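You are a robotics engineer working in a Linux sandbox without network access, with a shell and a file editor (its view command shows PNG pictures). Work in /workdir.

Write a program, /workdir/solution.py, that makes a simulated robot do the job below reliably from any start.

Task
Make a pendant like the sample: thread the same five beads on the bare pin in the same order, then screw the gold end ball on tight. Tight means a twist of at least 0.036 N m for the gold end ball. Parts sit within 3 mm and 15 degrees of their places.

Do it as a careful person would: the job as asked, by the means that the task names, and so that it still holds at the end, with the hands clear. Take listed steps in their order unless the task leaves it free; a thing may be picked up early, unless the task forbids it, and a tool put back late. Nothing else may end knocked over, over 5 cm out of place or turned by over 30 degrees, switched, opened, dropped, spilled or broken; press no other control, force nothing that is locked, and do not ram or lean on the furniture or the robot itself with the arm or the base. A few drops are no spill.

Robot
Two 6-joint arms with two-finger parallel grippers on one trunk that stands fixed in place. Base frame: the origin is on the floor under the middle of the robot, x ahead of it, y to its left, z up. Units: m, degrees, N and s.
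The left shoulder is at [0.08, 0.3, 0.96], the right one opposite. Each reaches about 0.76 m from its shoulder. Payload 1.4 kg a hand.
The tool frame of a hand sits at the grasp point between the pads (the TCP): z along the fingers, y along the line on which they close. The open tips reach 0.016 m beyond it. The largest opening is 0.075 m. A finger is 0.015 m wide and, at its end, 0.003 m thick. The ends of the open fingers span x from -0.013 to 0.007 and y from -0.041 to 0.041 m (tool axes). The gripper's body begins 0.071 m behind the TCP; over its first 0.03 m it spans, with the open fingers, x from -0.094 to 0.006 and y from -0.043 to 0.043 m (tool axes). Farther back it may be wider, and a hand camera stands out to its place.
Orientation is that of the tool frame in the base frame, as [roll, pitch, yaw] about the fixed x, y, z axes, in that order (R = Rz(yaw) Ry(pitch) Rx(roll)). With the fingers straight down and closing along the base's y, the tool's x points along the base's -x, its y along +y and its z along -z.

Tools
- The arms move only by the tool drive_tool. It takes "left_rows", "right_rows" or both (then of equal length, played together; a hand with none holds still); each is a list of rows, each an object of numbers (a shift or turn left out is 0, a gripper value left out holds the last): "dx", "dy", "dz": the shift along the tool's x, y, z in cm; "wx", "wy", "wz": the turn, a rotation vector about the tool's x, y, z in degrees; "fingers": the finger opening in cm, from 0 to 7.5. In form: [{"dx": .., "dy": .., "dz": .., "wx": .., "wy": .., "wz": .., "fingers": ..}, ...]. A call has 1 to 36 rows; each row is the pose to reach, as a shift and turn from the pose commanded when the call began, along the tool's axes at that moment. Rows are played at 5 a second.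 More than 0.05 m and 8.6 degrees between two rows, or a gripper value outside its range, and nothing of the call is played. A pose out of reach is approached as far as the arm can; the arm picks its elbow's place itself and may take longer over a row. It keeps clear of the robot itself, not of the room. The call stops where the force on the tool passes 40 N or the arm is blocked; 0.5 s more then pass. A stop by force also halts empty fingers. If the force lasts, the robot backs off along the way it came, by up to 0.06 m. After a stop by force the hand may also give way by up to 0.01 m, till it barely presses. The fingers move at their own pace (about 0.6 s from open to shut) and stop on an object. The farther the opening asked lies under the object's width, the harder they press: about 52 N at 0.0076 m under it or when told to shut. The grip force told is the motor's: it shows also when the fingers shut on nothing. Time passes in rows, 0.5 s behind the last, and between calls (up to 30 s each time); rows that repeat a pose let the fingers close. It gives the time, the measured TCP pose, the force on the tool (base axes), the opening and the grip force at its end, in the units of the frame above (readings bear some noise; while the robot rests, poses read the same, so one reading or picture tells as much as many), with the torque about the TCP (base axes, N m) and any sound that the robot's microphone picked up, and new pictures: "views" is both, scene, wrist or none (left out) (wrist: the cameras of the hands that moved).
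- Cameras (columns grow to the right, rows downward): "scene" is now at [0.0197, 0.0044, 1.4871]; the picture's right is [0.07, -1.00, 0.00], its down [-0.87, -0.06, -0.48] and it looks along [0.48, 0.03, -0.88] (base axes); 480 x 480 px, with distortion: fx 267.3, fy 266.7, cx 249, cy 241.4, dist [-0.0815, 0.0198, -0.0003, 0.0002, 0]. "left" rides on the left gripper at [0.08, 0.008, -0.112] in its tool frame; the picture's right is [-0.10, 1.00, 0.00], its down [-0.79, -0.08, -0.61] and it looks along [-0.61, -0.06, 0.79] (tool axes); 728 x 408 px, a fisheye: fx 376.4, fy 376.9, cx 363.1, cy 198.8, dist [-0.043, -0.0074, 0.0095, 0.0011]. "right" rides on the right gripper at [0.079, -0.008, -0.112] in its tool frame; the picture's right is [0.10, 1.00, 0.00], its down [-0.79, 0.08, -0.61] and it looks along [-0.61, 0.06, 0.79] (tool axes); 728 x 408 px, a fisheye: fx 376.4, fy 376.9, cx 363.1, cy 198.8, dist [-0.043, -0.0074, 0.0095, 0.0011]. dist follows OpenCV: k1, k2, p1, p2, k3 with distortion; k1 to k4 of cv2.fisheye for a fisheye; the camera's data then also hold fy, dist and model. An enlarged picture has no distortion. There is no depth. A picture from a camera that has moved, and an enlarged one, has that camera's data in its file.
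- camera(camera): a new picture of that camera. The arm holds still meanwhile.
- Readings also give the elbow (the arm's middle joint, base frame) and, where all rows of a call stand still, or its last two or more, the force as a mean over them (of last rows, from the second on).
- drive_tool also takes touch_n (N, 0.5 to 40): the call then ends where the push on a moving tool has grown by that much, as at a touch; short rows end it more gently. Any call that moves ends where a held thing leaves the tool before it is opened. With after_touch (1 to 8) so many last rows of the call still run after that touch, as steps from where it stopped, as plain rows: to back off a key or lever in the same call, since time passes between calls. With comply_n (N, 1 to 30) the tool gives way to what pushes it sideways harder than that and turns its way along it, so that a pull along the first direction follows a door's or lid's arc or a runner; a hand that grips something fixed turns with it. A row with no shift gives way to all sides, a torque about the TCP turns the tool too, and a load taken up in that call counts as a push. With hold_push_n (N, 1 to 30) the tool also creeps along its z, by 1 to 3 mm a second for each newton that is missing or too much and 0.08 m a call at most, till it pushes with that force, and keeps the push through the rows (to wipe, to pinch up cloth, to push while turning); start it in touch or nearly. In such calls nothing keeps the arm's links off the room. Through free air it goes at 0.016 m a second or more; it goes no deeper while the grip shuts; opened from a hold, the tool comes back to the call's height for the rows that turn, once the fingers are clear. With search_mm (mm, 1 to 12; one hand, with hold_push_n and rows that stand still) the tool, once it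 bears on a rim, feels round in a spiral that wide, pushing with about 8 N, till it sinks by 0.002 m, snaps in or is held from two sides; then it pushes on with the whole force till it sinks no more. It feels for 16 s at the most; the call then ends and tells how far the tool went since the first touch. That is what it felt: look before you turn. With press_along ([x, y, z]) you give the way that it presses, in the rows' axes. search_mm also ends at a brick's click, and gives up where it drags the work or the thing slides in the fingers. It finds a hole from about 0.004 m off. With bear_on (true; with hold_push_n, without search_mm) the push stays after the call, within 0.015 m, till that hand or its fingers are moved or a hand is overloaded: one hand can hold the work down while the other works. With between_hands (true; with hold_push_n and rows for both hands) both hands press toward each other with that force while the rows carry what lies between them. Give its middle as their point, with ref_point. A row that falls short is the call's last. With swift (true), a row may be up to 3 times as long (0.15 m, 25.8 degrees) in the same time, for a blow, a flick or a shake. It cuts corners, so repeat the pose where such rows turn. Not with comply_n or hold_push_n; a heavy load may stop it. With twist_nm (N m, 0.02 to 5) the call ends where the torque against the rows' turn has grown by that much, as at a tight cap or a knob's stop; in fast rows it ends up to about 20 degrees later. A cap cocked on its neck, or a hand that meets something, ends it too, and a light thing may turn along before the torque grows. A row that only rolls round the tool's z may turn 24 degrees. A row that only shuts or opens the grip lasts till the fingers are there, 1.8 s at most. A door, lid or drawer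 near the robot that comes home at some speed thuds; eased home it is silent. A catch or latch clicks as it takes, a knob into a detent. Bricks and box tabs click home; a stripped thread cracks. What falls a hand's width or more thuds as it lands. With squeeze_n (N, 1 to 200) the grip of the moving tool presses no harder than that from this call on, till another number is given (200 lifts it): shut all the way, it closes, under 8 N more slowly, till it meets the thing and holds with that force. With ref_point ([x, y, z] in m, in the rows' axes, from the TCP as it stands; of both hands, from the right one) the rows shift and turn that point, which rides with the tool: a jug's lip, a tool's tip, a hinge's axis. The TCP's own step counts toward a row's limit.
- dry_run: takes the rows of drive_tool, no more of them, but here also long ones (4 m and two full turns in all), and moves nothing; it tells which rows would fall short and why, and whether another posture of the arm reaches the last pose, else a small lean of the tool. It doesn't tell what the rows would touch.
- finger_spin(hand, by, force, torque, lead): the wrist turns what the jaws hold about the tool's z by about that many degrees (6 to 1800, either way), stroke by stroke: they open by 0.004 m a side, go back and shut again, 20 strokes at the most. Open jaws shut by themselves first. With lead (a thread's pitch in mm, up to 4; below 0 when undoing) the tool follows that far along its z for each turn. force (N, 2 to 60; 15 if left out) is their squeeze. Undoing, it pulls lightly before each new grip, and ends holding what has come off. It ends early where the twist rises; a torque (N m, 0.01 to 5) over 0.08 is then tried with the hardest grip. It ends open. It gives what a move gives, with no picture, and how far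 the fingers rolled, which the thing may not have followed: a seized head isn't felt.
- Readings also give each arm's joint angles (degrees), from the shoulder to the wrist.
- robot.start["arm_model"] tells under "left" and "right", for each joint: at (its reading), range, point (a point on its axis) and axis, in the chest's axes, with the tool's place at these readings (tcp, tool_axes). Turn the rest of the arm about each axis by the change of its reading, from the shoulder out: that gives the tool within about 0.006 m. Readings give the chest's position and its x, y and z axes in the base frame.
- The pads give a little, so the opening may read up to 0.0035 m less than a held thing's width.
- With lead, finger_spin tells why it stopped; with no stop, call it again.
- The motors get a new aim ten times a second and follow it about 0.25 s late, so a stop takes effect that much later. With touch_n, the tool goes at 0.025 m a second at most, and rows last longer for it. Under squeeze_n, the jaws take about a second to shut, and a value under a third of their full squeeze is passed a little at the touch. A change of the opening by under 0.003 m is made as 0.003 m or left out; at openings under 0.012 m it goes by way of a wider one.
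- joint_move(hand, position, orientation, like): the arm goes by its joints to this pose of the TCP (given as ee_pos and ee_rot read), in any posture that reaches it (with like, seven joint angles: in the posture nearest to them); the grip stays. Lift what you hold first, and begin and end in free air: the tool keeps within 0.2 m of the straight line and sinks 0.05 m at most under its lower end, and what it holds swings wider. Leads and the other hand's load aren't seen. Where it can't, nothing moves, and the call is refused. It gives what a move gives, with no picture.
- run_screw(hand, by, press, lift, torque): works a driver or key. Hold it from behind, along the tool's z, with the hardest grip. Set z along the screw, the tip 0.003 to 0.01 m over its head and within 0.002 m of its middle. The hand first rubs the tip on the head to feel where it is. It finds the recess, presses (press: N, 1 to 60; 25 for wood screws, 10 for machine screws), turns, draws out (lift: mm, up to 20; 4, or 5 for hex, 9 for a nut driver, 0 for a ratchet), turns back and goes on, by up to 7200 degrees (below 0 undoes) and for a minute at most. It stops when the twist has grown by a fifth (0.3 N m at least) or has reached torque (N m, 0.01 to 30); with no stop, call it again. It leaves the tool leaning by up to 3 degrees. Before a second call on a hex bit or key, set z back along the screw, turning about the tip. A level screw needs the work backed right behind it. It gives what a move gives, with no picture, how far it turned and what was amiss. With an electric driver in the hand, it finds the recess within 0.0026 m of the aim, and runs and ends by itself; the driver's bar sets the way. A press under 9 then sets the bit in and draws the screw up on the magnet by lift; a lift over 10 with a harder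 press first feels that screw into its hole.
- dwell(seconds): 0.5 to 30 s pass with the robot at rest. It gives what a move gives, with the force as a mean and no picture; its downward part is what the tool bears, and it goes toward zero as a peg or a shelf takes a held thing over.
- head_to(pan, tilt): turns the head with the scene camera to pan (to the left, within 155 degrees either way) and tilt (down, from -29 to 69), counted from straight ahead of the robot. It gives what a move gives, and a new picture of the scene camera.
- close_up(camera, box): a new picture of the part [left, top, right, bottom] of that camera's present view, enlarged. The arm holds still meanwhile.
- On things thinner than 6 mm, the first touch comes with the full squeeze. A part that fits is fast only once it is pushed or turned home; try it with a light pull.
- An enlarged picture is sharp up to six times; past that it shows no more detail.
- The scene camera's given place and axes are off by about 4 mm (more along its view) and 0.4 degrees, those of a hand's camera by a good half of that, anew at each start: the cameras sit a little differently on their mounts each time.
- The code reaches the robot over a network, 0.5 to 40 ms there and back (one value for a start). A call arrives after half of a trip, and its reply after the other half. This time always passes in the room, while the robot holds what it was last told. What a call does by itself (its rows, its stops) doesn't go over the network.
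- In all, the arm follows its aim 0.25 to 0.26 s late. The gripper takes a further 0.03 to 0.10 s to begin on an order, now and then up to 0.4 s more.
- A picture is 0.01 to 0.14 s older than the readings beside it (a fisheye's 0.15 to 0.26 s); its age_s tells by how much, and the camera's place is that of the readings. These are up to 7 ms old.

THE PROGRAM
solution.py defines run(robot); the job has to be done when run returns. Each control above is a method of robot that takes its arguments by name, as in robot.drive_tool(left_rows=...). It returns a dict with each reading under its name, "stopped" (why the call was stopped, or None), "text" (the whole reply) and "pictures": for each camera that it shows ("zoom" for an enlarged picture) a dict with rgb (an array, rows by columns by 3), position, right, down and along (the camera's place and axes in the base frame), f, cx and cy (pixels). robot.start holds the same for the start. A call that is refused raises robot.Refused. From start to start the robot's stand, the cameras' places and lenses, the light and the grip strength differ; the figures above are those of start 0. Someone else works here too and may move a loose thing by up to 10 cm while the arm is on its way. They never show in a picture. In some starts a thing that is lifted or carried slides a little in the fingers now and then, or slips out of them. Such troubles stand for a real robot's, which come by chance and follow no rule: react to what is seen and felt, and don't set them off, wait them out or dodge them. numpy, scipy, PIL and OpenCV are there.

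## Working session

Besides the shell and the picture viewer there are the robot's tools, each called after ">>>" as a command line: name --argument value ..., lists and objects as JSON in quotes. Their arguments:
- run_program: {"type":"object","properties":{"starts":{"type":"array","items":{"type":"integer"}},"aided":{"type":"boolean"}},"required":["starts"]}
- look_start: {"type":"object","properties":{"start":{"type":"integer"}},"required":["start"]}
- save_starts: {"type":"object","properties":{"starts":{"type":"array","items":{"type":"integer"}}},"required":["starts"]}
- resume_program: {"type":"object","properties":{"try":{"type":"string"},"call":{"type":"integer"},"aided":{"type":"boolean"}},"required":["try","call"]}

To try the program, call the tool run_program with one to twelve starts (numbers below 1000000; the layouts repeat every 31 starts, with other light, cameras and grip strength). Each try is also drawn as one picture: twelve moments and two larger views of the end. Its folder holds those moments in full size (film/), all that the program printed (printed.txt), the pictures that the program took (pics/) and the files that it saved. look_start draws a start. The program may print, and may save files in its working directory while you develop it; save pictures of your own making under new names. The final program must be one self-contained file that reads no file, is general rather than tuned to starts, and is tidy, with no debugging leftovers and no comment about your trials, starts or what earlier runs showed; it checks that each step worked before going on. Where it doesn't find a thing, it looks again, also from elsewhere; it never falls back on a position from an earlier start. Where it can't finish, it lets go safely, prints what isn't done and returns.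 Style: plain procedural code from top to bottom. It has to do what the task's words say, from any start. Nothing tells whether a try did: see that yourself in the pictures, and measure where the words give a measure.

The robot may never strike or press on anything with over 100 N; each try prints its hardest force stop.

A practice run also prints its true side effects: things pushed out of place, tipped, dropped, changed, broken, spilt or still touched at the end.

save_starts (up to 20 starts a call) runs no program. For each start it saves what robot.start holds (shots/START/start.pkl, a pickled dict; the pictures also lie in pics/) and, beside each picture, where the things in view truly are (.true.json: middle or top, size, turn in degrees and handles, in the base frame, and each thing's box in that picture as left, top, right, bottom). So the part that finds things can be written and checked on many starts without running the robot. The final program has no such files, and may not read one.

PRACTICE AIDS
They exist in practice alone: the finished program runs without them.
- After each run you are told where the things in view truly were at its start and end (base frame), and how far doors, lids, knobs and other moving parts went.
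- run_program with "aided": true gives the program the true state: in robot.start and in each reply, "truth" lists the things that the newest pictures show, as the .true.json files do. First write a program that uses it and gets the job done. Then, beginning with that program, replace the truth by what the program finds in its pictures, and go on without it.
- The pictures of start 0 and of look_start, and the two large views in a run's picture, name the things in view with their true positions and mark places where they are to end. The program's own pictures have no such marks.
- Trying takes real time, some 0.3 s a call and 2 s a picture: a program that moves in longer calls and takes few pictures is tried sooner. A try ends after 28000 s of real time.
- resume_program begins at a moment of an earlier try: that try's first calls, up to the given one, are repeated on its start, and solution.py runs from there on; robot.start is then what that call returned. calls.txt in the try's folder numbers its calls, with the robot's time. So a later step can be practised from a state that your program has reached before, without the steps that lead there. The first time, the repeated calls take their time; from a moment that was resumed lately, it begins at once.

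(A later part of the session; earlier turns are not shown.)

>>> run_program --starts '[24,2,5,21]' --aided true

```text
start 24: the program ran to its end; ended at 1038 s after 620 calls; force stops 0; side effects: none; picture: runs/053_start24/film.png
truly, at the start (base frame, m): green glass bead middle [0.505, 0.01, 0.824], turned -90.0 degrees; fluted silver bead middle [0.425, -0.21, 0.823], turned -90.0 degrees; white pearl bead middle [0.43, 0.055, 0.825], turned -90.0 degrees; pink glass bead middle [0.505, 0.055, 0.824], turned -90.0 degrees; black glass bead middle [0.43, -0.035, 0.823], turned -90.0 degrees; gold end ball middle [0.425, -0.255, 0.826], turned -90.0 degrees; sample pendant middle [0.525, -0.235, 0.861], turned -90.0 degrees; red glass bead middle [0.425, -0.165, 0.823], turned -90.0 degrees; bare pendant pin middle [0.475, -0.1, 0.857], turned -90.0 degrees; bead board middle [0.475, -0.1, 0.816], turned -90.0 degrees; terminal enter key middle [0.651, -0.274, 0.827], slid to -0.0 (shut 0.0, open 0.002); terminal zero key middle [0.651, -0.25, 0.827], slid to -0.0 (shut 0.0, open 0.002); terminal clear key middle [0.651, -0.226, 0.827], slid to -0.0 (shut 0.0, open 0.002); terminal nine key middle [0.672, -0.274, 0.827], slid to -0.0 (shut 0.0, open 0.002); terminal eight key middle [0.672, -0.25, 0.827], slid to -0.0 (shut 0.0, open 0.002); packing drawer middle [0.553, 0.15, 0.699], slid to 0.0 (shut 0.0, open 0.28)
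truly, at the end (base frame, m): green glass bead middle [0.475, -0.099, 0.841], turned -100.0 degrees; fluted silver bead middle [0.475, -0.099, 0.851], turned -89.0 degrees; white pearl bead middle [0.476, -0.1, 0.862], turned -89.0 degrees; pink glass bead middle [0.476, -0.099, 0.874], turned -107.0 degrees; black glass bead middle [0.476, -0.1, 0.884], turned -110.0 degrees; gold end ball middle [0.475, -0.1, 0.895], turned -172.0 degrees; sample pendant middle [0.525, -0.235, 0.861], turned -90.0 degrees; red glass bead middle [0.425, -0.165, 0.823], turned -90.0 degrees; bare pendant pin middle [0.475, -0.1, 0.857], turned -92.0 degrees; terminal enter key middle [0.651, -0.274, 0.827], slid to -0.0 (shut 0.0, open 0.002); bead board middle [0.475, -0.1, 0.816], turned -90.0 degrees; terminal zero key middle [0.651, -0.25, 0.827], slid to -0.0 (shut 0.0, open 0.002); terminal nine key middle [0.672, -0.274, 0.827], slid to -0.0 (shut 0.0, open 0.002); terminal clear key middle [0.651, -0.226, 0.827], slid to -0.0 (shut 0.0, open 0.002); terminal eight key middle [0.672, -0.25, 0.827], slid to -0.0 (shut 0.0, open 0.002); terminal six key middle [0.693, -0.274, 0.827], slid to -0.0 (shut 0.0, open 0.002)
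truly, parts that move: terminal enter key slides from 0 (shut) to 2 (open) mm: -0 at the start, -0 to -0 on the way, -0 at the end; terminal zero key slides from 0 (shut) to 2 (open) mm: -0 at the start, -0 to -0 on the way, -0 at the end; terminal clear key slides from 0 (shut) to 2 (open) mm: -0 at the start, -0 to -0 on the way, -0 at the end; terminal nine key slides from 0 (shut) to 2 (open) mm: -0 at the start, -0 to -0 on the way, -0 at the end; terminal eight key slides from 0 (shut) to 2 (open) mm: -0 at the start, -0 to -0 on the way, -0 at the end; packing drawer slides from 0 (shut) to 280 (open) mm: 0 at the start, 0 to 0 on the way, 0 at the end; terminal seven key slides from 0 (shut) to 2 (open) mm: -0 at the start, -0 to -0 on the way, -0 at the end; terminal six key slides from 0 (shut) to 2 (open) mm: -0 at the start, -0 to -0 on the way, -0 at the end
injected; looking again
injected; looking again
injected; looking again
Done: green, silver, white, pink, black and the gold ball, screwed tight.

start 2: the program ran to its end; ended at 1104 s after 642 calls; force stops 0; side effects: none; picture: runs/053_start2/film.png
truly, at the start (base frame, m): green glass bead middle [0.455, 0.16, 0.824], turned -90.0 degrees; fluted silver bead middle [0.375, -0.06, 0.823], turned -90.0 degrees; white pearl bead middle [0.38, 0.205, 0.825], turned -90.0 degrees; pink glass bead middle [0.455, 0.205, 0.824], turned -90.0 degrees; black glass bead middle [0.38, 0.115, 0.823], turned -90.0 degrees; gold end ball middle [0.375, -0.105, 0.826], turned -90.0 degrees; blue glass bead middle [0.38, 0.16, 0.824], turned -90.0 degrees; packing drawer middle [0.503, 0.3, 0.699], slid to 0.0 (shut 0.0, open 0.28); sample pendant middle [0.475, -0.085, 0.861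], turned -90.0 degrees; bare pendant pin middle [0.425, 0.05, 0.857], turned -90.0 degrees; bead board middle [0.425, 0.05, 0.816], turned -90.0 degrees; terminal enter key middle [0.601, -0.124, 0.827], slid to -0.0 (shut 0.0, open 0.002); terminal zero key middle [0.601, -0.1, 0.827], slid to -0.0 (shut 0.0, open 0.002); terminal nine key middle [0.622, -0.124, 0.827], slid to -0.0 (shut 0.0, open 0.002); red glass bead middle [0.375, -0.015, 0.823], turned -90.0 degrees; terminal eight key middle [0.622, -0.1, 0.827], slid to -0.0 (shut 0.0, open 0.002)
truly, at the end (base frame, m): green glass bead middle [0.426, 0.05, 0.841], turned -102.0 degrees; fluted silver bead middle [0.425, 0.051, 0.851], turned -82.0 degrees; white pearl bead middle [0.425, 0.05, 0.862], turned -107.0 degrees; pink glass bead middle [0.425, 0.05, 0.874], turned -119.0 degrees; black glass bead middle [0.425, 0.05, 0.884], turned -100.0 degrees; gold end ball middle [0.425, 0.05, 0.895], turned -170.0 degrees; blue glass bead middle [0.38, 0.16, 0.824], turned -90.0 degrees; packing drawer middle [0.503, 0.3, 0.699], slid to 0.0 (shut 0.0, open 0.28); sample pendant middle [0.475, -0.085, 0.861], turned -90.0 degrees; bare pendant pin middle [0.425, 0.05, 0.857], turned -92.0 degrees; bead board middle [0.425, 0.05, 0.816], turned -90.0 degrees; terminal enter key middle [0.601, -0.124, 0.827], slid to -0.0 (shut 0.0, open 0.002); red glass bead middle [0.375, -0.015, 0.823], turned -90.0 degrees; terminal nine key middle [0.622, -0.124, 0.827], slid to -0.0 (shut 0.0, open 0.002); terminal zero key middle [0.601, -0.1, 0.827], slid to -0.0 (shut 0.0, open 0.002); terminal six key middle [0.643, -0.124, 0.827], slid to -0.0 (shut 0.0, open 0.002)
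truly, parts that move: packing drawer slides from 0 (shut) to 280 (open) mm: 0 at the start, 0 to 0 on the way, 0 at the end; terminal enter key slides from 0 (shut) to 2 (open) mm: -0 at the start, -0 to -0 on the way, -0 at the end; terminal zero key slides from 0 (shut) to 2 (open) mm: -0 at the start, -0 to -0 on the way, -0 at the end; terminal nine key slides from 0 (shut) to 2 (open) mm: -0 at the start, -0 to -0 on the way, -0 at the end; terminal eight key slides from 0 (shut) to 2 (open) mm: -0 at the start, -0 to -0 on the way, -0 at the end; terminal six key slides from 0 (shut) to 2 (open) mm: -0 at the start, -0 to -0 on the way, -0 at the end; terminal clear key slides from 0 (shut) to 2 (open) mm: -0 at the start, -0 to -0 on the way, -0 at the end; terminal five key slides from 0 (shut) to 2 (open) mm: -0 at the start, -0 to -0 on the way, -0 at the end
injected; looking again
injected; looking again
injected; looking again
Done: green, silver, white, pink, black and the gold ball, screwed tight.

start 5: the program ran to its end; ended at 1156 s after 661 calls; force stops 0; side effects: none; picture: runs/053_start5/film.png
truly, at the start (base frame, m): green glass bead middle [0.455, 0.06, 0.824], turned -90.0 degrees; fluted silver bead middle [0.375, -0.16, 0.823], turned -90.0 degrees; white pearl bead middle [0.38, 0.105, 0.825], turned -90.0 degrees; pink glass bead middle [0.455, 0.105, 0.824], turned -90.0 degrees; black glass bead middle [0.38, 0.015, 0.823], turned -90.0 degrees; gold end ball middle [0.375, -0.205, 0.826], turned -90.0 degrees; sample pendant middle [0.475, -0.185, 0.861], turned -90.0 degrees; red glass bead middle [0.375, -0.115, 0.823], turned -90.0 degrees; terminal enter key middle [0.601, -0.224, 0.827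], slid to -0.0 (shut 0.0, open 0.002); terminal zero key middle [0.601, -0.2, 0.827], slid to -0.0 (shut 0.0, open 0.002); packing drawer middle [0.503, 0.2, 0.699], slid to 0.0 (shut 0.0, open 0.28); terminal nine key middle [0.622, -0.224, 0.827], slid to -0.0 (shut 0.0, open 0.002); terminal clear key middle [0.601, -0.176, 0.827], slid to -0.0 (shut 0.0, open 0.002); blue glass bead middle [0.38, 0.06, 0.824], turned -90.0 degrees; terminal eight key middle [0.622, -0.2, 0.827], slid to -0.0 (shut 0.0, open 0.002); bare pendant pin middle [0.425, -0.05, 0.857], turned -90.0 degrees
truly, at the end (base frame, m): green glass bead middle [0.425, -0.05, 0.841], turned -125.0 degrees; fluted silver bead middle [0.425, -0.05, 0.851], turned -90.0 degrees; white pearl bead middle [0.425, -0.05, 0.862], turned -99.0 degrees; pink glass bead middle [0.425, -0.049, 0.874], turned -111.0 degrees; black glass bead middle [0.426, -0.05, 0.884], turned -104.0 degrees; gold end ball middle [0.425, -0.05, 0.895], turned -169.0 degrees; sample pendant middle [0.475, -0.185, 0.861], turned -90.0 degrees; red glass bead middle [0.375, -0.115, 0.823], turned -90.0 degrees; terminal enter key middle [0.601, -0.224, 0.827], slid to -0.0 (shut 0.0, open 0.002); terminal zero key middle [0.601, -0.2, 0.827], slid to -0.0 (shut 0.0, open 0.002); terminal nine key middle [0.622, -0.224, 0.827], slid to -0.0 (shut 0.0, open 0.002); blue glass bead middle [0.38, 0.06, 0.824], turned -90.0 degrees; terminal clear key middle [0.601, -0.176, 0.827], slid to -0.0 (shut 0.0, open 0.002); terminal eight key middle [0.622, -0.2, 0.827], slid to -0.0 (shut 0.0, open 0.002); bare pendant pin middle [0.425, -0.05, 0.857], turned -92.0 degrees; terminal six key middle [0.643, -0.224, 0.827], slid to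 -0.0 (shut 0.0, open 0.002)
truly, parts that move: terminal enter key slides from 0 (shut) to 2 (open) mm: -0 at the start, -0 to -0 on the way, -0 at the end; terminal zero key slides from 0 (shut) to 2 (open) mm: -0 at the start, -0 to -0 on the way, -0 at the end; packing drawer slides from 0 (shut) to 280 (open) mm: 0 at the start, 0 to 0 on the way, 0 at the end; terminal nine key slides from 0 (shut) to 2 (open) mm: -0 at the start, -0 to -0 on the way, -0 at the end; terminal clear key slides from 0 (shut) to 2 (open) mm: -0 at the start, -0 to -0 on the way, -0 at the end; terminal eight key slides from 0 (shut) to 2 (open) mm: -0 at the start, -0 to -0 on the way, -0 at the end; terminal seven key slides from 0 (shut) to 2 (open) mm: -0 at the start, -0 to -0 on the way, -0 at the end; terminal six key slides from 0 (shut) to 2 (open) mm: -0 at the start, -0 to -0 on the way, -0 at the end
injected; looking again
injected; looking again
injected; looking again
injected; looking again
Done: green, silver, white, pink, black and the gold ball, screwed tight.

start 21: the program ran to its end; ended at 1067 s after 604 calls; force stops 0; side effects: none; picture: runs/053_start21/film.png
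truly, at the start (base frame, m): green glass bead middle [0.405, 0.06, 0.824], turned -90.0 degrees; fluted silver bead middle [0.325, -0.16, 0.823], turned -90.0 degrees; white pearl bead middle [0.33, 0.105, 0.825], turned -90.0 degrees; pink glass bead middle [0.405, 0.105, 0.824], turned -90.0 degrees; black glass bead middle [0.33, 0.015, 0.823], turned -90.0 degrees; gold end ball middle [0.325, -0.205, 0.826], turned -90.0 degrees; sample pendant middle [0.425, -0.185, 0.861], turned -90.0 degrees; terminal enter key middle [0.551, -0.224, 0.827], slid to -0.0 (shut 0.0, open 0.002); terminal zero key middle [0.551, -0.2, 0.827], slid to -0.0 (shut 0.0, open 0.002); terminal nine key middle [0.572, -0.224, 0.827], slid to -0.0 (shut 0.0, open 0.002); terminal clear key middle [0.551, -0.176, 0.827], slid to -0.0 (shut 0.0, open 0.002); red glass bead middle [0.325, -0.115, 0.823], turned -90.0 degrees; terminal eight key middle [0.572, -0.2, 0.827], slid to -0.0 (shut 0.0, open 0.002); terminal six key middle [0.593, -0.224, 0.827], slid to -0.0 (shut 0.0, open 0.002); terminal seven key middle [0.572, -0.176, 0.827], slid to -0.0 (shut 0.0, open 0.002); packing drawer middle [0.453, 0.2, 0.699], slid to 0.0 (shut 0.0, open 0.28)
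truly, at the end (base frame, m): green glass bead middle [0.376, -0.05, 0.841], turned -124.0 degrees; fluted silver bead middle [0.376, -0.05, 0.851], turned -89.0 degrees; white pearl bead middle [0.376, -0.05, 0.862], turned -100.0 degrees; pink glass bead middle [0.376, -0.05, 0.874], turned -109.0 degrees; black glass bead middle [0.376, -0.05, 0.884], turned -99.0 degrees; gold end ball middle [0.375, -0.05, 0.895], turned -167.0 degrees; sample pendant middle [0.425, -0.185, 0.861], turned -90.0 degrees; terminal enter key middle [0.551, -0.224, 0.827], slid to -0.0 (shut 0.0, open 0.002); red glass bead middle [0.325, -0.115, 0.823], turned -90.0 degrees; terminal zero key middle [0.551, -0.2, 0.827], slid to -0.0 (shut 0.0, open 0.002); terminal nine key middle [0.572, -0.224, 0.827], slid to -0.0 (shut 0.0, open 0.002); terminal eight key middle [0.572, -0.2, 0.827], slid to -0.0 (shut 0.0, open 0.002); terminal clear key middle [0.551, -0.176, 0.827], slid to -0.0 (shut 0.0, open 0.002); terminal six key middle [0.593, -0.224, 0.827], slid to -0.0 (shut 0.0, open 0.002); terminal seven key middle [0.572, -0.176, 0.827], slid to -0.0 (shut 0.0, open 0.002); terminal five key middle [0.593, -0.2, 0.827], slid to -0.0 (shut 0.0, open 0.002)
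truly, parts that move: terminal enter key slides from 0 (shut) to 2 (open) mm: -0 at the start, -0 to -0 on the way, -0 at the end; terminal zero key slides from 0 (shut) to 2 (open) mm: -0 at the start, -0 to -0 on the way, -0 at the end; terminal nine key slides from 0 (shut) to 2 (open) mm: -0 at the start, -0 to -0 on the way, -0 at the end; terminal clear key slides from 0 (shut) to 2 (open) mm: -0 at the start, -0 to -0 on the way, -0 at the end; terminal eight key slides from 0 (shut) to 2 (open) mm: -0 at the start, -0 to -0 on the way, -0 at the end; terminal six key slides from 0 (shut) to 2 (open) mm: -0 at the start, -0 to -0 on the way, -0 at the end; terminal seven key slides from 0 (shut) to 2 (open) mm: -0 at the start, -0 to -0 on the way, -0 at the end; packing drawer slides from 0 (shut) to 280 (open) mm: 0 at the start, 0 to 0 on the way, 0 at the end
injected; looking again
injected; looking again
injected; looking again
injected; looking again
Done: green, silver, white, pink, black and the gold ball, screwed tight.
```

```bash
cd /workdir; cp -r src src_v9; python3 final.py; python3 -m py_compile solution.py && cp solution.py final_v9.py; grep -n -i -E "truth|debug|log\(|pickle|open\(|inject|LAST|trial|start [0-9]" solution.py | grep -v "np.log"; cat src/d_cal.py | grep -v '#D$'; python3 - <<'E'
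used={12417,25161,37314,49625,62367,92997,124012,217013,341009,465010,620011,837022}
for n in [140027,152335,266912,318465,403372,471513,533547,608180,714255,775026,868031,951733]: print(n,n%31)
E
```

```text
unused top: set()
long lines [] lines 1180
389:    trials = [(outline, scale) for outline in outlines for scale in scales]
390:    reach = max(np.abs(outline[:, :2]).max() * scale for outline, scale in trials)
395:    score = np.zeros((len(trials), 2 * m + 1, 2 * m + 1), np.float32)
396:    for k, (outline, scale) in enumerate(trials):
403:    outline, scale = trials[k]


# ---------------------------------------------------------------- calibration

def wake(robot):
    for memory in (NOW, ARMS, PLACES, HELD, BOARD, STANDS, BARE):
        memory.clear()
    NOW.update(robot.start)
    for hand in OTHER:
        camera, (origin, tool) = robot.start['pictures'][hand], read_pose(hand)
        ARMS[hand] = {'model': robot.start['arm_model'][hand], 'chest': np.array(NOW['chest position']),
                      'zero': np.zeros(6), 'sightings': [], 'parked': False, 'roll': OVERHEAD_ROLLS[0],
                      'camera': camera, 'eye': tool.T @ (camera['position'] - origin),
                      'view': {key: tool.T @ camera[key] for key in ('right', 'down', 'along')}}
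    note(robot.start)
    for arm in ARMS.values():
        arm['aim'] = arm['q']


def calibrate_mount(robot, hand):
    """Find out from the hand's own fingertips where its camera truly sits."""
    corner, tool = true_pose(hand, PAD_CORNER)
    pic = look(robot, hand, corner, 0.028)
    gap = NOW[hand + '_opening'] + 0.5 * MM
    found = []
    for way, corners in FINGER_OUTLINES.items():
        outline = polyline(np.array(corners) * [SIDE[hand], 1])
        outline[:, 3] = 1 / (1 - outline[:, 1] / (2 * MM))
        point = corner + tool[:, 1] * way * SIDE[hand] * gap / 2
        point, _ = match(pic, point, [outline], 11 * MM, 0.15 * MM, up=-tool[:, 2])
        point, _ = match(pic, point, [outline], 0.5 * MM, 0.04 * MM, up=-tool[:, 2], tag='tip')
        found.append(point)
    span = found[1] - found[0]
    scale = gap / np.linalg.norm(span)
    seen = pic['position'] + (np.mean(found, 0) - pic['position']) * scale
    if abs(scale - 1) > 0.14 or abs(unit(span) @ tool[:, 1]) < 0.998:
        return False
    ARMS[hand]['eye'] = ARMS[hand]['eye'] + tool.T @ (corner - seen)
    return True


def record(hand, place, pic, point, ranged=False):
    """A sighting of a known place: the joint angles, and the ray to it in the tool's axes."""
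    return place, ARMS[hand]['q'], true_pose(hand)[1].T @ (point - pic['position']), ranged


def fit_zeros(hand, sightings, expected=0, leeway=5):
    """Find the joints' zero errors that make the rays meet their places. Gives each ray's miss."""
    def misfit(zero):
        rows = []
        for place, q, ray, ranged in sightings:
            eye, tool, _ = chain(hand, q + zero, ARMS[hand]['eye'])
            miss = tool.T @ (place - eye) - ray
            rows.append(miss if ranged else np.cross(miss, unit(ray)))
        return np.r_[np.ravel(rows) / MM, (zero - expected) / leeway]
    fit = least_squares(misfit, ARMS[hand]['zero'], loss='cauchy', f_scale=2)
    ARMS[hand]['zero'] = fit.x
    misses = np.linalg.norm(fit.fun[:-6].reshape(-1, 3), axis=1) * MM
    return misses


def sight_beads(robot, hand):
    """Correct the arm's model by the loose parts that its camera shows."""
    arm = ARMS[hand]
    raw = note(robot.camera(camera=hand))['pictures'][hand]
    for search in (12 * MM if len(arm['sightings']) > 2 else 45 * MM, 8 * MM):
        pic, fresh = placed(hand, raw), []
        for name in [name for name in SHAPES if name in PLACES]:
            if (np.abs(project(pic, PLACES[name]) / pic['rgb'].shape[1::-1] - 0.5) < 0.47).all():
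                point, score = find_bead(pic, name, PLACES[name], search)
                if score > 0.27:
                    fresh.append(record(hand, PLACES[name], pic, point))
        misses = fit_zeros(hand, fresh + arm['sightings'])
    arm['sightings'] += [sighting for sighting, miss in zip(fresh, misses) if miss < 3 * MM]


def track_holder(hand, pic, top, search, scales=(1,)):
    """The middle of the holder's top, from those of its edges that the fingers leave in sight."""
    origin, tool = true_pose(hand, np.zeros(3))
    half = NOW[hand + '_opening'] / 2
    fingers = origin + np.array([(x, side * (half + y), z) for side in (-1, 1) for x, y, z in FINGER_HULL]) @ tool.T
    for reach, step, sizes in ((search, 0.3 * MM, (1,)), (0.8 * MM, 0.1 * MM, scales)):
        upper, lower, foot = [plate_outline(pic, top, plate, 0.5) for plate in HOLDER]
        outline = np.r_[upper, outside(foot, upper, lower)] if reach == search else upper
        outline = outside(outline, flattened(pic, top, fingers) * MM)
        if len(outline) < 30:
            return top, 0
        top, score = match(pic, top, [outline], reach, step, sizes, tag='holder')
    return top, score


def over_pin(hand, height):
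    """The place of the grasp point, that high over the tip, that puts the camera right above the pin."""
    tool = chain(hand, overhead(hand, PLACES['pin']) + ARMS[hand]['zero'])[1]
    return PLACES['pin'] - 0.02 * unit(tool[:, 2] * [1, 1, 0]) + height * UP


def register(robot, hand):
    """Fit the arm's model to the board: to the bearings of the beads, and to the size of the holder."""
    arm, top = ARMS[hand], PLACES['pin'] - HOLDER_TO_TIP * UP
    for shift in ((0, 0, 0), (0, 0.03, 0), (0, -0.03, 0.02), (-0.04, 0, 0.02)):
        swing(robot, hand, overhead(hand, over_pin(hand, 0.05) + shift), 0.075)
        sight_beads(robot, hand)
        if len(arm['sightings']) < 4:
            continue
        glide(robot, hand, [over_pin(hand, CRUISE)], 0.03)
        pic = look(robot, hand, top, 0.036)
        seen, score = track_holder(hand, pic, top, 10 * MM, spread(0.04, 33))
        if score > 0.4:
            fit_zeros(hand, arm['sightings'] + [record(hand, top, pic, seen, ranged=True)])
            return
    arm.update(sightings=[], zero=np.zeros(6))
    raise Trouble(f'the {hand} hand did not find the board')
140027 0
152335 1
266912 2
318465 2
403372 0
471513 3
533547 6
608180 22
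714255 15
775026 26
868031 0
951733 2
```

>>> run_program --starts '[140036,152344,266921,318481,403385,471530,775026,608180,868060,951734,714256,533566]'

```text
start 140036: the program ran to its end; ended at 767 s after 465 calls; force stops 0; side effects: none; picture: runs/054_start140036/film.png
truly, at the start (base frame, m): green glass bead middle [0.455, 0.11, 0.824], turned -90.0 degrees; fluted silver bead middle [0.375, -0.11, 0.823], turned -90.0 degrees; white pearl bead middle [0.38, 0.155, 0.825], turned -90.0 degrees; pink glass bead middle [0.455, 0.155, 0.824], turned -90.0 degrees; black glass bead middle [0.38, 0.065, 0.823], turned -90.0 degrees; gold end ball middle [0.375, -0.155, 0.826], turned -90.0 degrees; sample pendant middle [0.475, -0.135, 0.861], turned -90.0 degrees; blue glass bead middle [0.38, 0.11, 0.824], turned -90.0 degrees; packing drawer middle [0.503, 0.25, 0.699], slid to 0.0 (shut 0.0, open 0.28); red glass bead middle [0.375, -0.065, 0.823], turned -90.0 degrees; terminal enter key middle [0.601, -0.174, 0.827], slid to -0.0 (shut 0.0, open 0.002); terminal zero key middle [0.601, -0.15, 0.827], slid to -0.0 (shut 0.0, open 0.002); terminal nine key middle [0.622, -0.174, 0.827], slid to -0.0 (shut 0.0, open 0.002); terminal clear key middle [0.601, -0.126, 0.827], slid to -0.0 (shut 0.0, open 0.002); terminal eight key middle [0.622, -0.15, 0.827], slid to -0.0 (shut 0.0, open 0.002); terminal six key middle [0.643, -0.174, 0.827], slid to -0.0 (shut 0.0, open 0.002)
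truly, at the end (base frame, m): green glass bead middle [0.426, 0.0, 0.841], turned -102.0 degrees; fluted silver bead middle [0.425, 0.0, 0.851], turned -93.0 degrees; white pearl bead middle [0.425, 0.0, 0.862], turned -101.0 degrees; pink glass bead middle [0.425, 0.0, 0.874], turned -113.0 degrees; black glass bead middle [0.425, 0.001, 0.884], turned -97.0 degrees; gold end ball middle [0.425, 0.0, 0.895], turned -160.0 degrees; sample pendant middle [0.475, -0.135, 0.861], turned -90.0 degrees; blue glass bead middle [0.38, 0.11, 0.824], turned -90.0 degrees; packing drawer middle [0.503, 0.25, 0.699], slid to 0.0 (shut 0.0, open 0.28); red glass bead middle [0.375, -0.065, 0.823], turned -90.0 degrees; terminal enter key middle [0.601, -0.174, 0.827], slid to -0.0 (shut 0.0, open 0.002); terminal nine key middle [0.622, -0.174, 0.827], slid to -0.0 (shut 0.0, open 0.002); terminal zero key middle [0.601, -0.15, 0.827], slid to -0.0 (shut 0.0, open 0.002); terminal eight key middle [0.622, -0.15, 0.827], slid to -0.0 (shut 0.0, open 0.002); terminal six key middle [0.643, -0.174, 0.827], slid to -0.0 (shut 0.0, open 0.002); terminal clear key middle [0.601, -0.126, 0.827], slid to -0.0 (shut 0.0, open 0.002)
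truly, parts that move: packing drawer slides from 0 (shut) to 280 (open) mm: 0 at the start, 0 to 0 on the way, 0 at the end; terminal enter key slides from 0 (shut) to 2 (open) mm: -0 at the start, -0 to -0 on the way, -0 at the end; terminal zero key slides from 0 (shut) to 2 (open) mm: -0 at the start, -0 to -0 on the way, -0 at the end; terminal nine key slides from 0 (shut) to 2 (open) mm: -0 at the start, -0 to -0 on the way, -0 at the end; terminal clear key slides from 0 (shut) to 2 (open) mm: -0 at the start, -0 to -0 on the way, -0 at the end; terminal eight key slides from 0 (shut) to 2 (open) mm: -0 at the start, -0 to -0 on the way, -0 at the end; terminal six key slides from 0 (shut) to 2 (open) mm: -0 at the start, -0 to -0 on the way, -0 at the end; terminal seven key slides from 0 (shut) to 2 (open) mm: -0 at the start, -0 to -0 on the way, -0 at the end
Done: green, silver, white, pink, black and the gold ball, screwed tight.

start 152344: the program ran to its end; ended at 748 s after 478 calls; force stops 0; side effects: none; picture: runs/054_start152344/film.png
truly, at the start (base frame, m): green glass bead middle [0.505, 0.16, 0.824], turned -90.0 degrees; fluted silver bead middle [0.425, -0.06, 0.823], turned -90.0 degrees; white pearl bead middle [0.43, 0.205, 0.825], turned -90.0 degrees; pink glass bead middle [0.505, 0.205, 0.824], turned -90.0 degrees; black glass bead middle [0.43, 0.115, 0.823], turned -90.0 degrees; gold end ball middle [0.425, -0.105, 0.826], turned -90.0 degrees; blue glass bead middle [0.43, 0.16, 0.824], turned -90.0 degrees; packing drawer middle [0.553, 0.3, 0.699], slid to 0.0 (shut 0.0, open 0.28); sample pendant middle [0.525, -0.085, 0.861], turned -90.0 degrees; bare pendant pin middle [0.475, 0.05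, 0.857], turned -90.0 degrees; bead board middle [0.475, 0.05, 0.816], turned -90.0 degrees; red glass bead middle [0.425, -0.015, 0.823], turned -90.0 degrees; terminal enter key middle [0.651, -0.124, 0.827], slid to -0.0 (shut 0.0, open 0.002); terminal zero key middle [0.651, -0.1, 0.827], slid to -0.0 (shut 0.0, open 0.002); terminal nine key middle [0.672, -0.124, 0.827], slid to -0.0 (shut 0.0, open 0.002); terminal clear key middle [0.651, -0.076, 0.827], slid to -0.0 (shut 0.0, open 0.002)
truly, at the end (base frame, m): green glass bead middle [0.476, 0.049, 0.841], turned -102.0 degrees; fluted silver bead middle [0.475, 0.049, 0.851], turned -82.0 degrees; white pearl bead middle [0.475, 0.049, 0.862], turned -107.0 degrees; pink glass bead middle [0.475, 0.049, 0.874], turned -116.0 degrees; black glass bead middle [0.475, 0.049, 0.884], turned -101.0 degrees; gold end ball middle [0.475, 0.05, 0.895], turned -174.0 degrees; blue glass bead middle [0.43, 0.16, 0.824], turned -90.0 degrees; packing drawer middle [0.553, 0.3, 0.699], slid to 0.0 (shut 0.0, open 0.28); bare pendant pin middle [0.475, 0.05, 0.857], turned -92.0 degrees; sample pendant middle [0.525, -0.085, 0.861], turned -90.0 degrees; bead board middle [0.475, 0.05, 0.816], turned -90.0 degrees; red glass bead middle [0.425, -0.015, 0.823], turned -90.0 degrees
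truly, parts that move: packing drawer slides from 0 (shut) to 280 (open) mm: 0 at the start, 0 to 0 on the way, 0 at the end; terminal enter key slides from 0 (shut) to 2 (open) mm: -0 at the start, -0 to -0 on the way, -0 at the end; terminal zero key slides from 0 (shut) to 2 (open) mm: -0 at the start, -0 to -0 on the way, -0 at the end; terminal nine key slides from 0 (shut) to 2 (open) mm: -0 at the start, -0 to -0 on the way, -0 at the end; terminal clear key slides from 0 (shut) to 2 (open) mm: -0 at the start, -0 to -0 on the way, -0 at the end; terminal eight key slides from 0 (shut) to 2 (open) mm: -0 at the start, -0 to -0 on the way, -0 at the end; terminal six key slides from 0 (shut) to 2 (open) mm: -0 at the start, -0 to -0 on the way, -0 at the end; terminal seven key slides from 0 (shut) to 2 (open) mm: -0 at the start, -0 to -0 on the way, -0 at the end
Done: green, silver, white, pink, black and the gold ball, screwed tight.

start 266921: the program ran to its end; ended at 792 s after 495 calls; force stops 0; side effects: none; picture: runs/054_start266921/film.png
truly, at the start (base frame, m): green glass bead middle [0.455, 0.16, 0.824], turned -90.0 degrees; fluted silver bead middle [0.375, -0.06, 0.823], turned -90.0 degrees; white pearl bead middle [0.38, 0.205, 0.825], turned -90.0 degrees; pink glass bead middle [0.455, 0.205, 0.824], turned -90.0 degrees; black glass bead middle [0.38, 0.115, 0.823], turned -90.0 degrees; gold end ball middle [0.375, -0.105, 0.826], turned -90.0 degrees; blue glass bead middle [0.38, 0.16, 0.824], turned -90.0 degrees; packing drawer middle [0.503, 0.3, 0.699], slid to 0.0 (shut 0.0, open 0.28); sample pendant middle [0.475, -0.085, 0.861], turned -90.0 degrees; bare pendant pin middle [0.425, 0.05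, 0.857], turned -90.0 degrees; bead board middle [0.425, 0.05, 0.816], turned -90.0 degrees; terminal enter key middle [0.601, -0.124, 0.827], slid to -0.0 (shut 0.0, open 0.002); terminal nine key middle [0.622, -0.124, 0.827], slid to -0.0 (shut 0.0, open 0.002); terminal zero key middle [0.601, -0.1, 0.827], slid to -0.0 (shut 0.0, open 0.002); red glass bead middle [0.375, -0.015, 0.823], turned -90.0 degrees; terminal eight key middle [0.622, -0.1, 0.827], slid to -0.0 (shut 0.0, open 0.002)
truly, at the end (base frame, m): green glass bead middle [0.425, 0.05, 0.841], turned -107.0 degrees; fluted silver bead middle [0.425, 0.05, 0.851], turned -71.0 degrees; white pearl bead middle [0.425, 0.05, 0.862], turned -101.0 degrees; pink glass bead middle [0.425, 0.05, 0.874], turned -113.0 degrees; black glass bead middle [0.425, 0.05, 0.884], turned -97.0 degrees; gold end ball middle [0.425, 0.05, 0.895], turned -172.0 degrees; blue glass bead middle [0.38, 0.16, 0.824], turned -90.0 degrees; packing drawer middle [0.503, 0.3, 0.699], slid to 0.0 (shut 0.0, open 0.28); sample pendant middle [0.475, -0.085, 0.861], turned -90.0 degrees; bare pendant pin middle [0.425, 0.05, 0.857], turned -92.0 degrees; bead board middle [0.425, 0.05, 0.816], turned -90.0 degrees; terminal enter key middle [0.601, -0.124, 0.827], slid to -0.0 (shut 0.0, open 0.002); red glass bead middle [0.375, -0.015, 0.823], turned -90.0 degrees; terminal nine key middle [0.622, -0.124, 0.827], slid to -0.0 (shut 0.0, open 0.002); terminal zero key middle [0.601, -0.1, 0.827], slid to -0.0 (shut 0.0, open 0.002); terminal six key middle [0.643, -0.124, 0.827], slid to -0.0 (shut 0.0, open 0.002)
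truly, parts that move: packing drawer slides from 0 (shut) to 280 (open) mm: 0 at the start, 0 to 0 on the way, 0 at the end; terminal enter key slides from 0 (shut) to 2 (open) mm: -0 at the start, -0 to -0 on the way, -0 at the end; terminal nine key slides from 0 (shut) to 2 (open) mm: -0 at the start, -0 to -0 on the way, -0 at the end; terminal zero key slides from 0 (shut) to 2 (open) mm: -0 at the start, -0 to -0 on the way, -0 at the end; terminal eight key slides from 0 (shut) to 2 (open) mm: -0 at the start, -0 to -0 on the way, -0 at the end; terminal six key slides from 0 (shut) to 2 (open) mm: -0 at the start, -0 to -0 on the way, -0 at the end; terminal clear key slides from 0 (shut) to 2 (open) mm: -0 at the start, -0 to -0 on the way, -0 at the end; terminal five key slides from 0 (shut) to 2 (open) mm: -0 at the start, -0 to -0 on the way, -0 at the end
Done: green, silver, white, pink, black and the gold ball, screwed tight.

start 318481: the program ran to its end; ended at 793 s after 514 calls; force stops 0; side effects: none; picture: runs/054_start318481/film.png
truly, at the start (base frame, m): green glass bead middle [0.455, -0.04, 0.824], turned -90.0 degrees; fluted silver bead middle [0.375, -0.26, 0.823], turned -90.0 degrees; white pearl bead middle [0.38, 0.005, 0.825], turned -90.0 degrees; pink glass bead middle [0.455, 0.005, 0.824], turned -90.0 degrees; black glass bead middle [0.38, -0.085, 0.823], turned -90.0 degrees; gold end ball middle [0.375, -0.305, 0.826], turned -90.0 degrees; sample pendant middle [0.475, -0.285, 0.861], turned -90.0 degrees; red glass bead middle [0.375, -0.215, 0.823], turned -90.0 degrees; bare pendant pin middle [0.425, -0.15, 0.857], turned -90.0 degrees; bead board middle [0.425, -0.15, 0.816],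 turned -90.0 degrees; terminal zero key middle [0.601, -0.3, 0.827], slid to -0.0 (shut 0.0, open 0.002); terminal enter key middle [0.601, -0.324, 0.827], slid to -0.0 (shut 0.0, open 0.002); terminal clear key middle [0.601, -0.276, 0.827], slid to -0.0 (shut 0.0, open 0.002); terminal eight key middle [0.622, -0.3, 0.827], slid to -0.0 (shut 0.0, open 0.002); terminal nine key middle [0.622, -0.324, 0.827], slid to -0.0 (shut 0.0, open 0.002); terminal seven key middle [0.622, -0.276, 0.827], slid to -0.0 (shut 0.0, open 0.002)
truly, at the end (base frame, m): green glass bead middle [0.425, -0.15, 0.841], turned -106.0 degrees; fluted silver bead middle [0.425, -0.15, 0.851], turned -69.0 degrees; white pearl bead middle [0.426, -0.15, 0.862], turned -116.0 degrees; pink glass bead middle [0.425, -0.15, 0.874], turned -111.0 degrees; black glass bead middle [0.425, -0.15, 0.884], turned -111.0 degrees; gold end ball middle [0.425, -0.15, 0.895], turned 175.0 degrees; sample pendant middle [0.475, -0.285, 0.861], turned -90.0 degrees; red glass bead middle [0.375, -0.215, 0.823], turned -90.0 degrees; bare pendant pin middle [0.425, -0.15, 0.857], turned -91.0 degrees; terminal enter key middle [0.601, -0.324, 0.827], slid to -0.0 (shut 0.0, open 0.002); bead board middle [0.425, -0.15, 0.816], turned -90.0 degrees; terminal zero key middle [0.601, -0.3, 0.827], slid to -0.0 (shut 0.0, open 0.002); terminal clear key middle [0.601, -0.276, 0.827], slid to -0.0 (shut 0.0, open 0.002); terminal nine key middle [0.622, -0.324, 0.827], slid to -0.0 (shut 0.0, open 0.002); terminal eight key middle [0.622, -0.3, 0.827], slid to -0.0 (shut 0.0, open 0.002); terminal seven key middle [0.622, -0.276, 0.827], slid to -0.0 (shut 0.0, open 0.002)
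truly, parts that move: terminal zero key slides from 0 (shut) to 2 (open) mm: -0 at the start, -0 to -0 on the way, -0 at the end; terminal enter key slides from 0 (shut) to 2 (open) mm: -0 at the start, -0 to -0 on the way, -0 at the end; terminal clear key slides from 0 (shut) to 2 (open) mm: -0 at the start, -0 to -0 on the way, -0 at the end; terminal eight key slides from 0 (shut) to 2 (open) mm: -0 at the start, -0 to -0 on the way, -0 at the end; terminal nine key slides from 0 (shut) to 2 (open) mm: -0 at the start, -0 to -0 on the way, -0 at the end; terminal seven key slides from 0 (shut) to 2 (open) mm: -0 at the start, -0 to -0 on the way, -0 at the end; packing drawer slides from 0 (shut) to 280 (open) mm: 0 at the start, 0 to 0 on the way, 0 at the end; pink ring box lid turns from 0 (shut) to 100 (open) degrees: -0 at the start, -0 to -0 on the way, -0 at the end
Done: green, silver, white, pink, black and the gold ball, screwed tight.

start 403385: the program ran to its end; ended at 852 s after 550 calls; force stops 0; side effects: none; picture: runs/054_start403385/film.png
truly, at the start (base frame, m): green glass bead middle [0.505, 0.01, 0.824], turned -90.0 degrees; fluted silver bead middle [0.425, -0.21, 0.823], turned -90.0 degrees; white pearl bead middle [0.43, 0.055, 0.825], turned -90.0 degrees; pink glass bead middle [0.505, 0.055, 0.824], turned -90.0 degrees; black glass bead middle [0.43, -0.035, 0.823], turned -90.0 degrees; gold end ball middle [0.425, -0.255, 0.826], turned -90.0 degrees; sample pendant middle [0.525, -0.235, 0.861], turned -90.0 degrees; red glass bead middle [0.425, -0.165, 0.823], turned -90.0 degrees; bare pendant pin middle [0.475, -0.1, 0.857], turned -90.0 degrees; bead board middle [0.475, -0.1, 0.816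], turned -90.0 degrees; terminal enter key middle [0.651, -0.274, 0.827], slid to -0.0 (shut 0.0, open 0.002); terminal zero key middle [0.651, -0.25, 0.827], slid to -0.0 (shut 0.0, open 0.002); terminal clear key middle [0.651, -0.226, 0.827], slid to -0.0 (shut 0.0, open 0.002); terminal nine key middle [0.672, -0.274, 0.827], slid to -0.0 (shut 0.0, open 0.002); packing drawer middle [0.553, 0.15, 0.699], slid to 0.0 (shut 0.0, open 0.28); terminal eight key middle [0.672, -0.25, 0.827], slid to -0.0 (shut 0.0, open 0.002)
truly, at the end (base frame, m): green glass bead middle [0.475, -0.101, 0.841], turned -98.0 degrees; fluted silver bead middle [0.475, -0.1, 0.851], turned -91.0 degrees; white pearl bead middle [0.475, -0.1, 0.862], turned -114.0 degrees; pink glass bead middle [0.475, -0.1, 0.874], turned -110.0 degrees; black glass bead middle [0.475, -0.1, 0.884], turned -113.0 degrees; gold end ball middle [0.475, -0.1, 0.895], turned -157.0 degrees; sample pendant middle [0.525, -0.235, 0.861], turned -90.0 degrees; red glass bead middle [0.425, -0.165, 0.823], turned -90.0 degrees; bare pendant pin middle [0.475, -0.1, 0.857], turned -92.0 degrees; bead board middle [0.475, -0.1, 0.816], turned -90.0 degrees; terminal enter key middle [0.651, -0.274, 0.827], slid to -0.0 (shut 0.0, open 0.002); terminal zero key middle [0.651, -0.25, 0.827], slid to -0.0 (shut 0.0, open 0.002); terminal nine key middle [0.672, -0.274, 0.827], slid to -0.0 (shut 0.0, open 0.002); terminal clear key middle [0.651, -0.226, 0.827], slid to -0.0 (shut 0.0, open 0.002); terminal eight key middle [0.672, -0.25, 0.827], slid to -0.0 (shut 0.0, open 0.002); terminal six key middle [0.693, -0.274, 0.827], slid to -0.0 (shut 0.0, open 0.002)
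truly, parts that move: terminal enter key slides from 0 (shut) to 2 (open) mm: -0 at the start, -0 to -0 on the way, -0 at the end; terminal zero key slides from 0 (shut) to 2 (open) mm: -0 at the start, -0 to -0 on the way, -0 at the end; terminal clear key slides from 0 (shut) to 2 (open) mm: -0 at the start, -0 to -0 on the way, -0 at the end; terminal nine key slides from 0 (shut) to 2 (open) mm: -0 at the start, -0 to -0 on the way, -0 at the end; packing drawer slides from 0 (shut) to 280 (open) mm: 0 at the start, 0 to 0 on the way, 0 at the end; terminal eight key slides from 0 (shut) to 2 (open) mm: -0 at the start, -0 to -0 on the way, -0 at the end; terminal seven key slides from 0 (shut) to 2 (open) mm: -0 at the start, -0 to -0 on the way, -0 at the end; pink ring box lid turns from 0 (shut) to 100 (open) degrees: -0 at the start, -0 to -0 on the way, -0 at the end
Done: green, silver, white, pink, black and the gold ball, screwed tight.

start 471530: the program ran to its end; ended at 856 s after 535 calls; force stops 0; side effects: none; picture: runs/054_start471530/film.png
truly, at the start (base frame, m): green glass bead middle [0.455, 0.06, 0.824], turned -90.0 degrees; fluted silver bead middle [0.375, -0.16, 0.823], turned -90.0 degrees; white pearl bead middle [0.38, 0.105, 0.825], turned -90.0 degrees; pink glass bead middle [0.455, 0.105, 0.824], turned -90.0 degrees; black glass bead middle [0.38, 0.015, 0.823], turned -90.0 degrees; gold end ball middle [0.375, -0.205, 0.826], turned -90.0 degrees; sample pendant middle [0.475, -0.185, 0.861], turned -90.0 degrees; red glass bead middle [0.375, -0.115, 0.823], turned -90.0 degrees; terminal enter key middle [0.601, -0.224, 0.827], slid to -0.0 (shut 0.0, open 0.002); terminal zero key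 middle [0.601, -0.2, 0.827], slid to -0.0 (shut 0.0, open 0.002); packing drawer middle [0.503, 0.2, 0.699], slid to 0.0 (shut 0.0, open 0.28); terminal nine key middle [0.622, -0.224, 0.827], slid to -0.0 (shut 0.0, open 0.002); terminal clear key middle [0.601, -0.176, 0.827], slid to -0.0 (shut 0.0, open 0.002); blue glass bead middle [0.38, 0.06, 0.824], turned -90.0 degrees; terminal eight key middle [0.622, -0.2, 0.827], slid to -0.0 (shut 0.0, open 0.002); bare pendant pin middle [0.425, -0.05, 0.857], turned -90.0 degrees
truly, at the end (base frame, m): green glass bead middle [0.426, -0.051, 0.841], turned -99.0 degrees; fluted silver bead middle [0.425, -0.05, 0.851], turned -92.0 degrees; white pearl bead middle [0.425, -0.05, 0.862], turned -102.0 degrees; pink glass bead middle [0.425, -0.05, 0.874], turned -110.0 degrees; black glass bead middle [0.425, -0.05, 0.884], turned -109.0 degrees; gold end ball middle [0.425, -0.05, 0.895], turned -166.0 degrees; sample pendant middle [0.475, -0.185, 0.861], turned -90.0 degrees; red glass bead middle [0.375, -0.115, 0.823], turned -90.0 degrees; terminal enter key middle [0.601, -0.224, 0.827], slid to -0.0 (shut 0.0, open 0.002); terminal zero key middle [0.601, -0.2, 0.827], slid to -0.0 (shut 0.0, open 0.002); blue glass bead middle [0.38, 0.06, 0.824], turned -90.0 degrees; terminal nine key middle [0.622, -0.224, 0.827], slid to -0.0 (shut 0.0, open 0.002); packing drawer middle [0.503, 0.2, 0.699], slid to 0.0 (shut 0.0, open 0.28); terminal clear key middle [0.601, -0.176, 0.827], slid to -0.0 (shut 0.0, open 0.002); terminal eight key middle [0.622, -0.2, 0.827], slid to -0.0 (shut 0.0, open 0.002); bare pendant pin middle [0.425, -0.05, 0.857], turned -92.0 degrees
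truly, parts that move: terminal enter key slides from 0 (shut) to 2 (open) mm: -0 at the start, -0 to -0 on the way, -0 at the end; terminal zero key slides from 0 (shut) to 2 (open) mm: -0 at the start, -0 to -0 on the way, -0 at the end; packing drawer slides from 0 (shut) to 280 (open) mm: 0 at the start, 0 to 0 on the way, 0 at the end; terminal nine key slides from 0 (shut) to 2 (open) mm: -0 at the start, -0 to -0 on the way, -0 at the end; terminal clear key slides from 0 (shut) to 2 (open) mm: -0 at the start, -0 to -0 on the way, -0 at the end; terminal eight key slides from 0 (shut) to 2 (open) mm: -0 at the start, -0 to -0 on the way, -0 at the end; terminal seven key slides from 0 (shut) to 2 (open) mm: -0 at the start, -0 to -0 on the way, -0 at the end; terminal six key slides from 0 (shut) to 2 (open) mm: -0 at the start, -0 to -0 on the way, -0 at the end
Done: green, silver, white, pink, black and the gold ball, screwed tight.

start 775026: the program ran to its end; ended at 773 s after 473 calls; force stops 0; side effects: none; picture: runs/054_start775026/film.png
truly, at the start (base frame, m): green glass bead middle [0.405, 0.06, 0.824], turned -90.0 degrees; fluted silver bead middle [0.325, -0.16, 0.823], turned -90.0 degrees; white pearl bead middle [0.33, 0.105, 0.825], turned -90.0 degrees; pink glass bead middle [0.405, 0.105, 0.824], turned -90.0 degrees; black glass bead middle [0.33, 0.015, 0.823], turned -90.0 degrees; gold end ball middle [0.325, -0.205, 0.826], turned -90.0 degrees; sample pendant middle [0.425, -0.185, 0.861], turned -90.0 degrees; terminal enter key middle [0.551, -0.224, 0.827], slid to -0.0 (shut 0.0, open 0.002); terminal zero key middle [0.551, -0.2, 0.827], slid to -0.0 (shut 0.0, open 0.002); terminal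 nine key middle [0.572, -0.224, 0.827], slid to -0.0 (shut 0.0, open 0.002); red glass bead middle [0.325, -0.115, 0.823], turned -90.0 degrees; terminal clear key middle [0.551, -0.176, 0.827], slid to -0.0 (shut 0.0, open 0.002); terminal eight key middle [0.572, -0.2, 0.827], slid to -0.0 (shut 0.0, open 0.002); packing drawer middle [0.453, 0.2, 0.699], slid to 0.0 (shut 0.0, open 0.28); terminal six key middle [0.593, -0.224, 0.827], slid to -0.0 (shut 0.0, open 0.002); terminal seven key middle [0.572, -0.176, 0.827], slid to -0.0 (shut 0.0, open 0.002)
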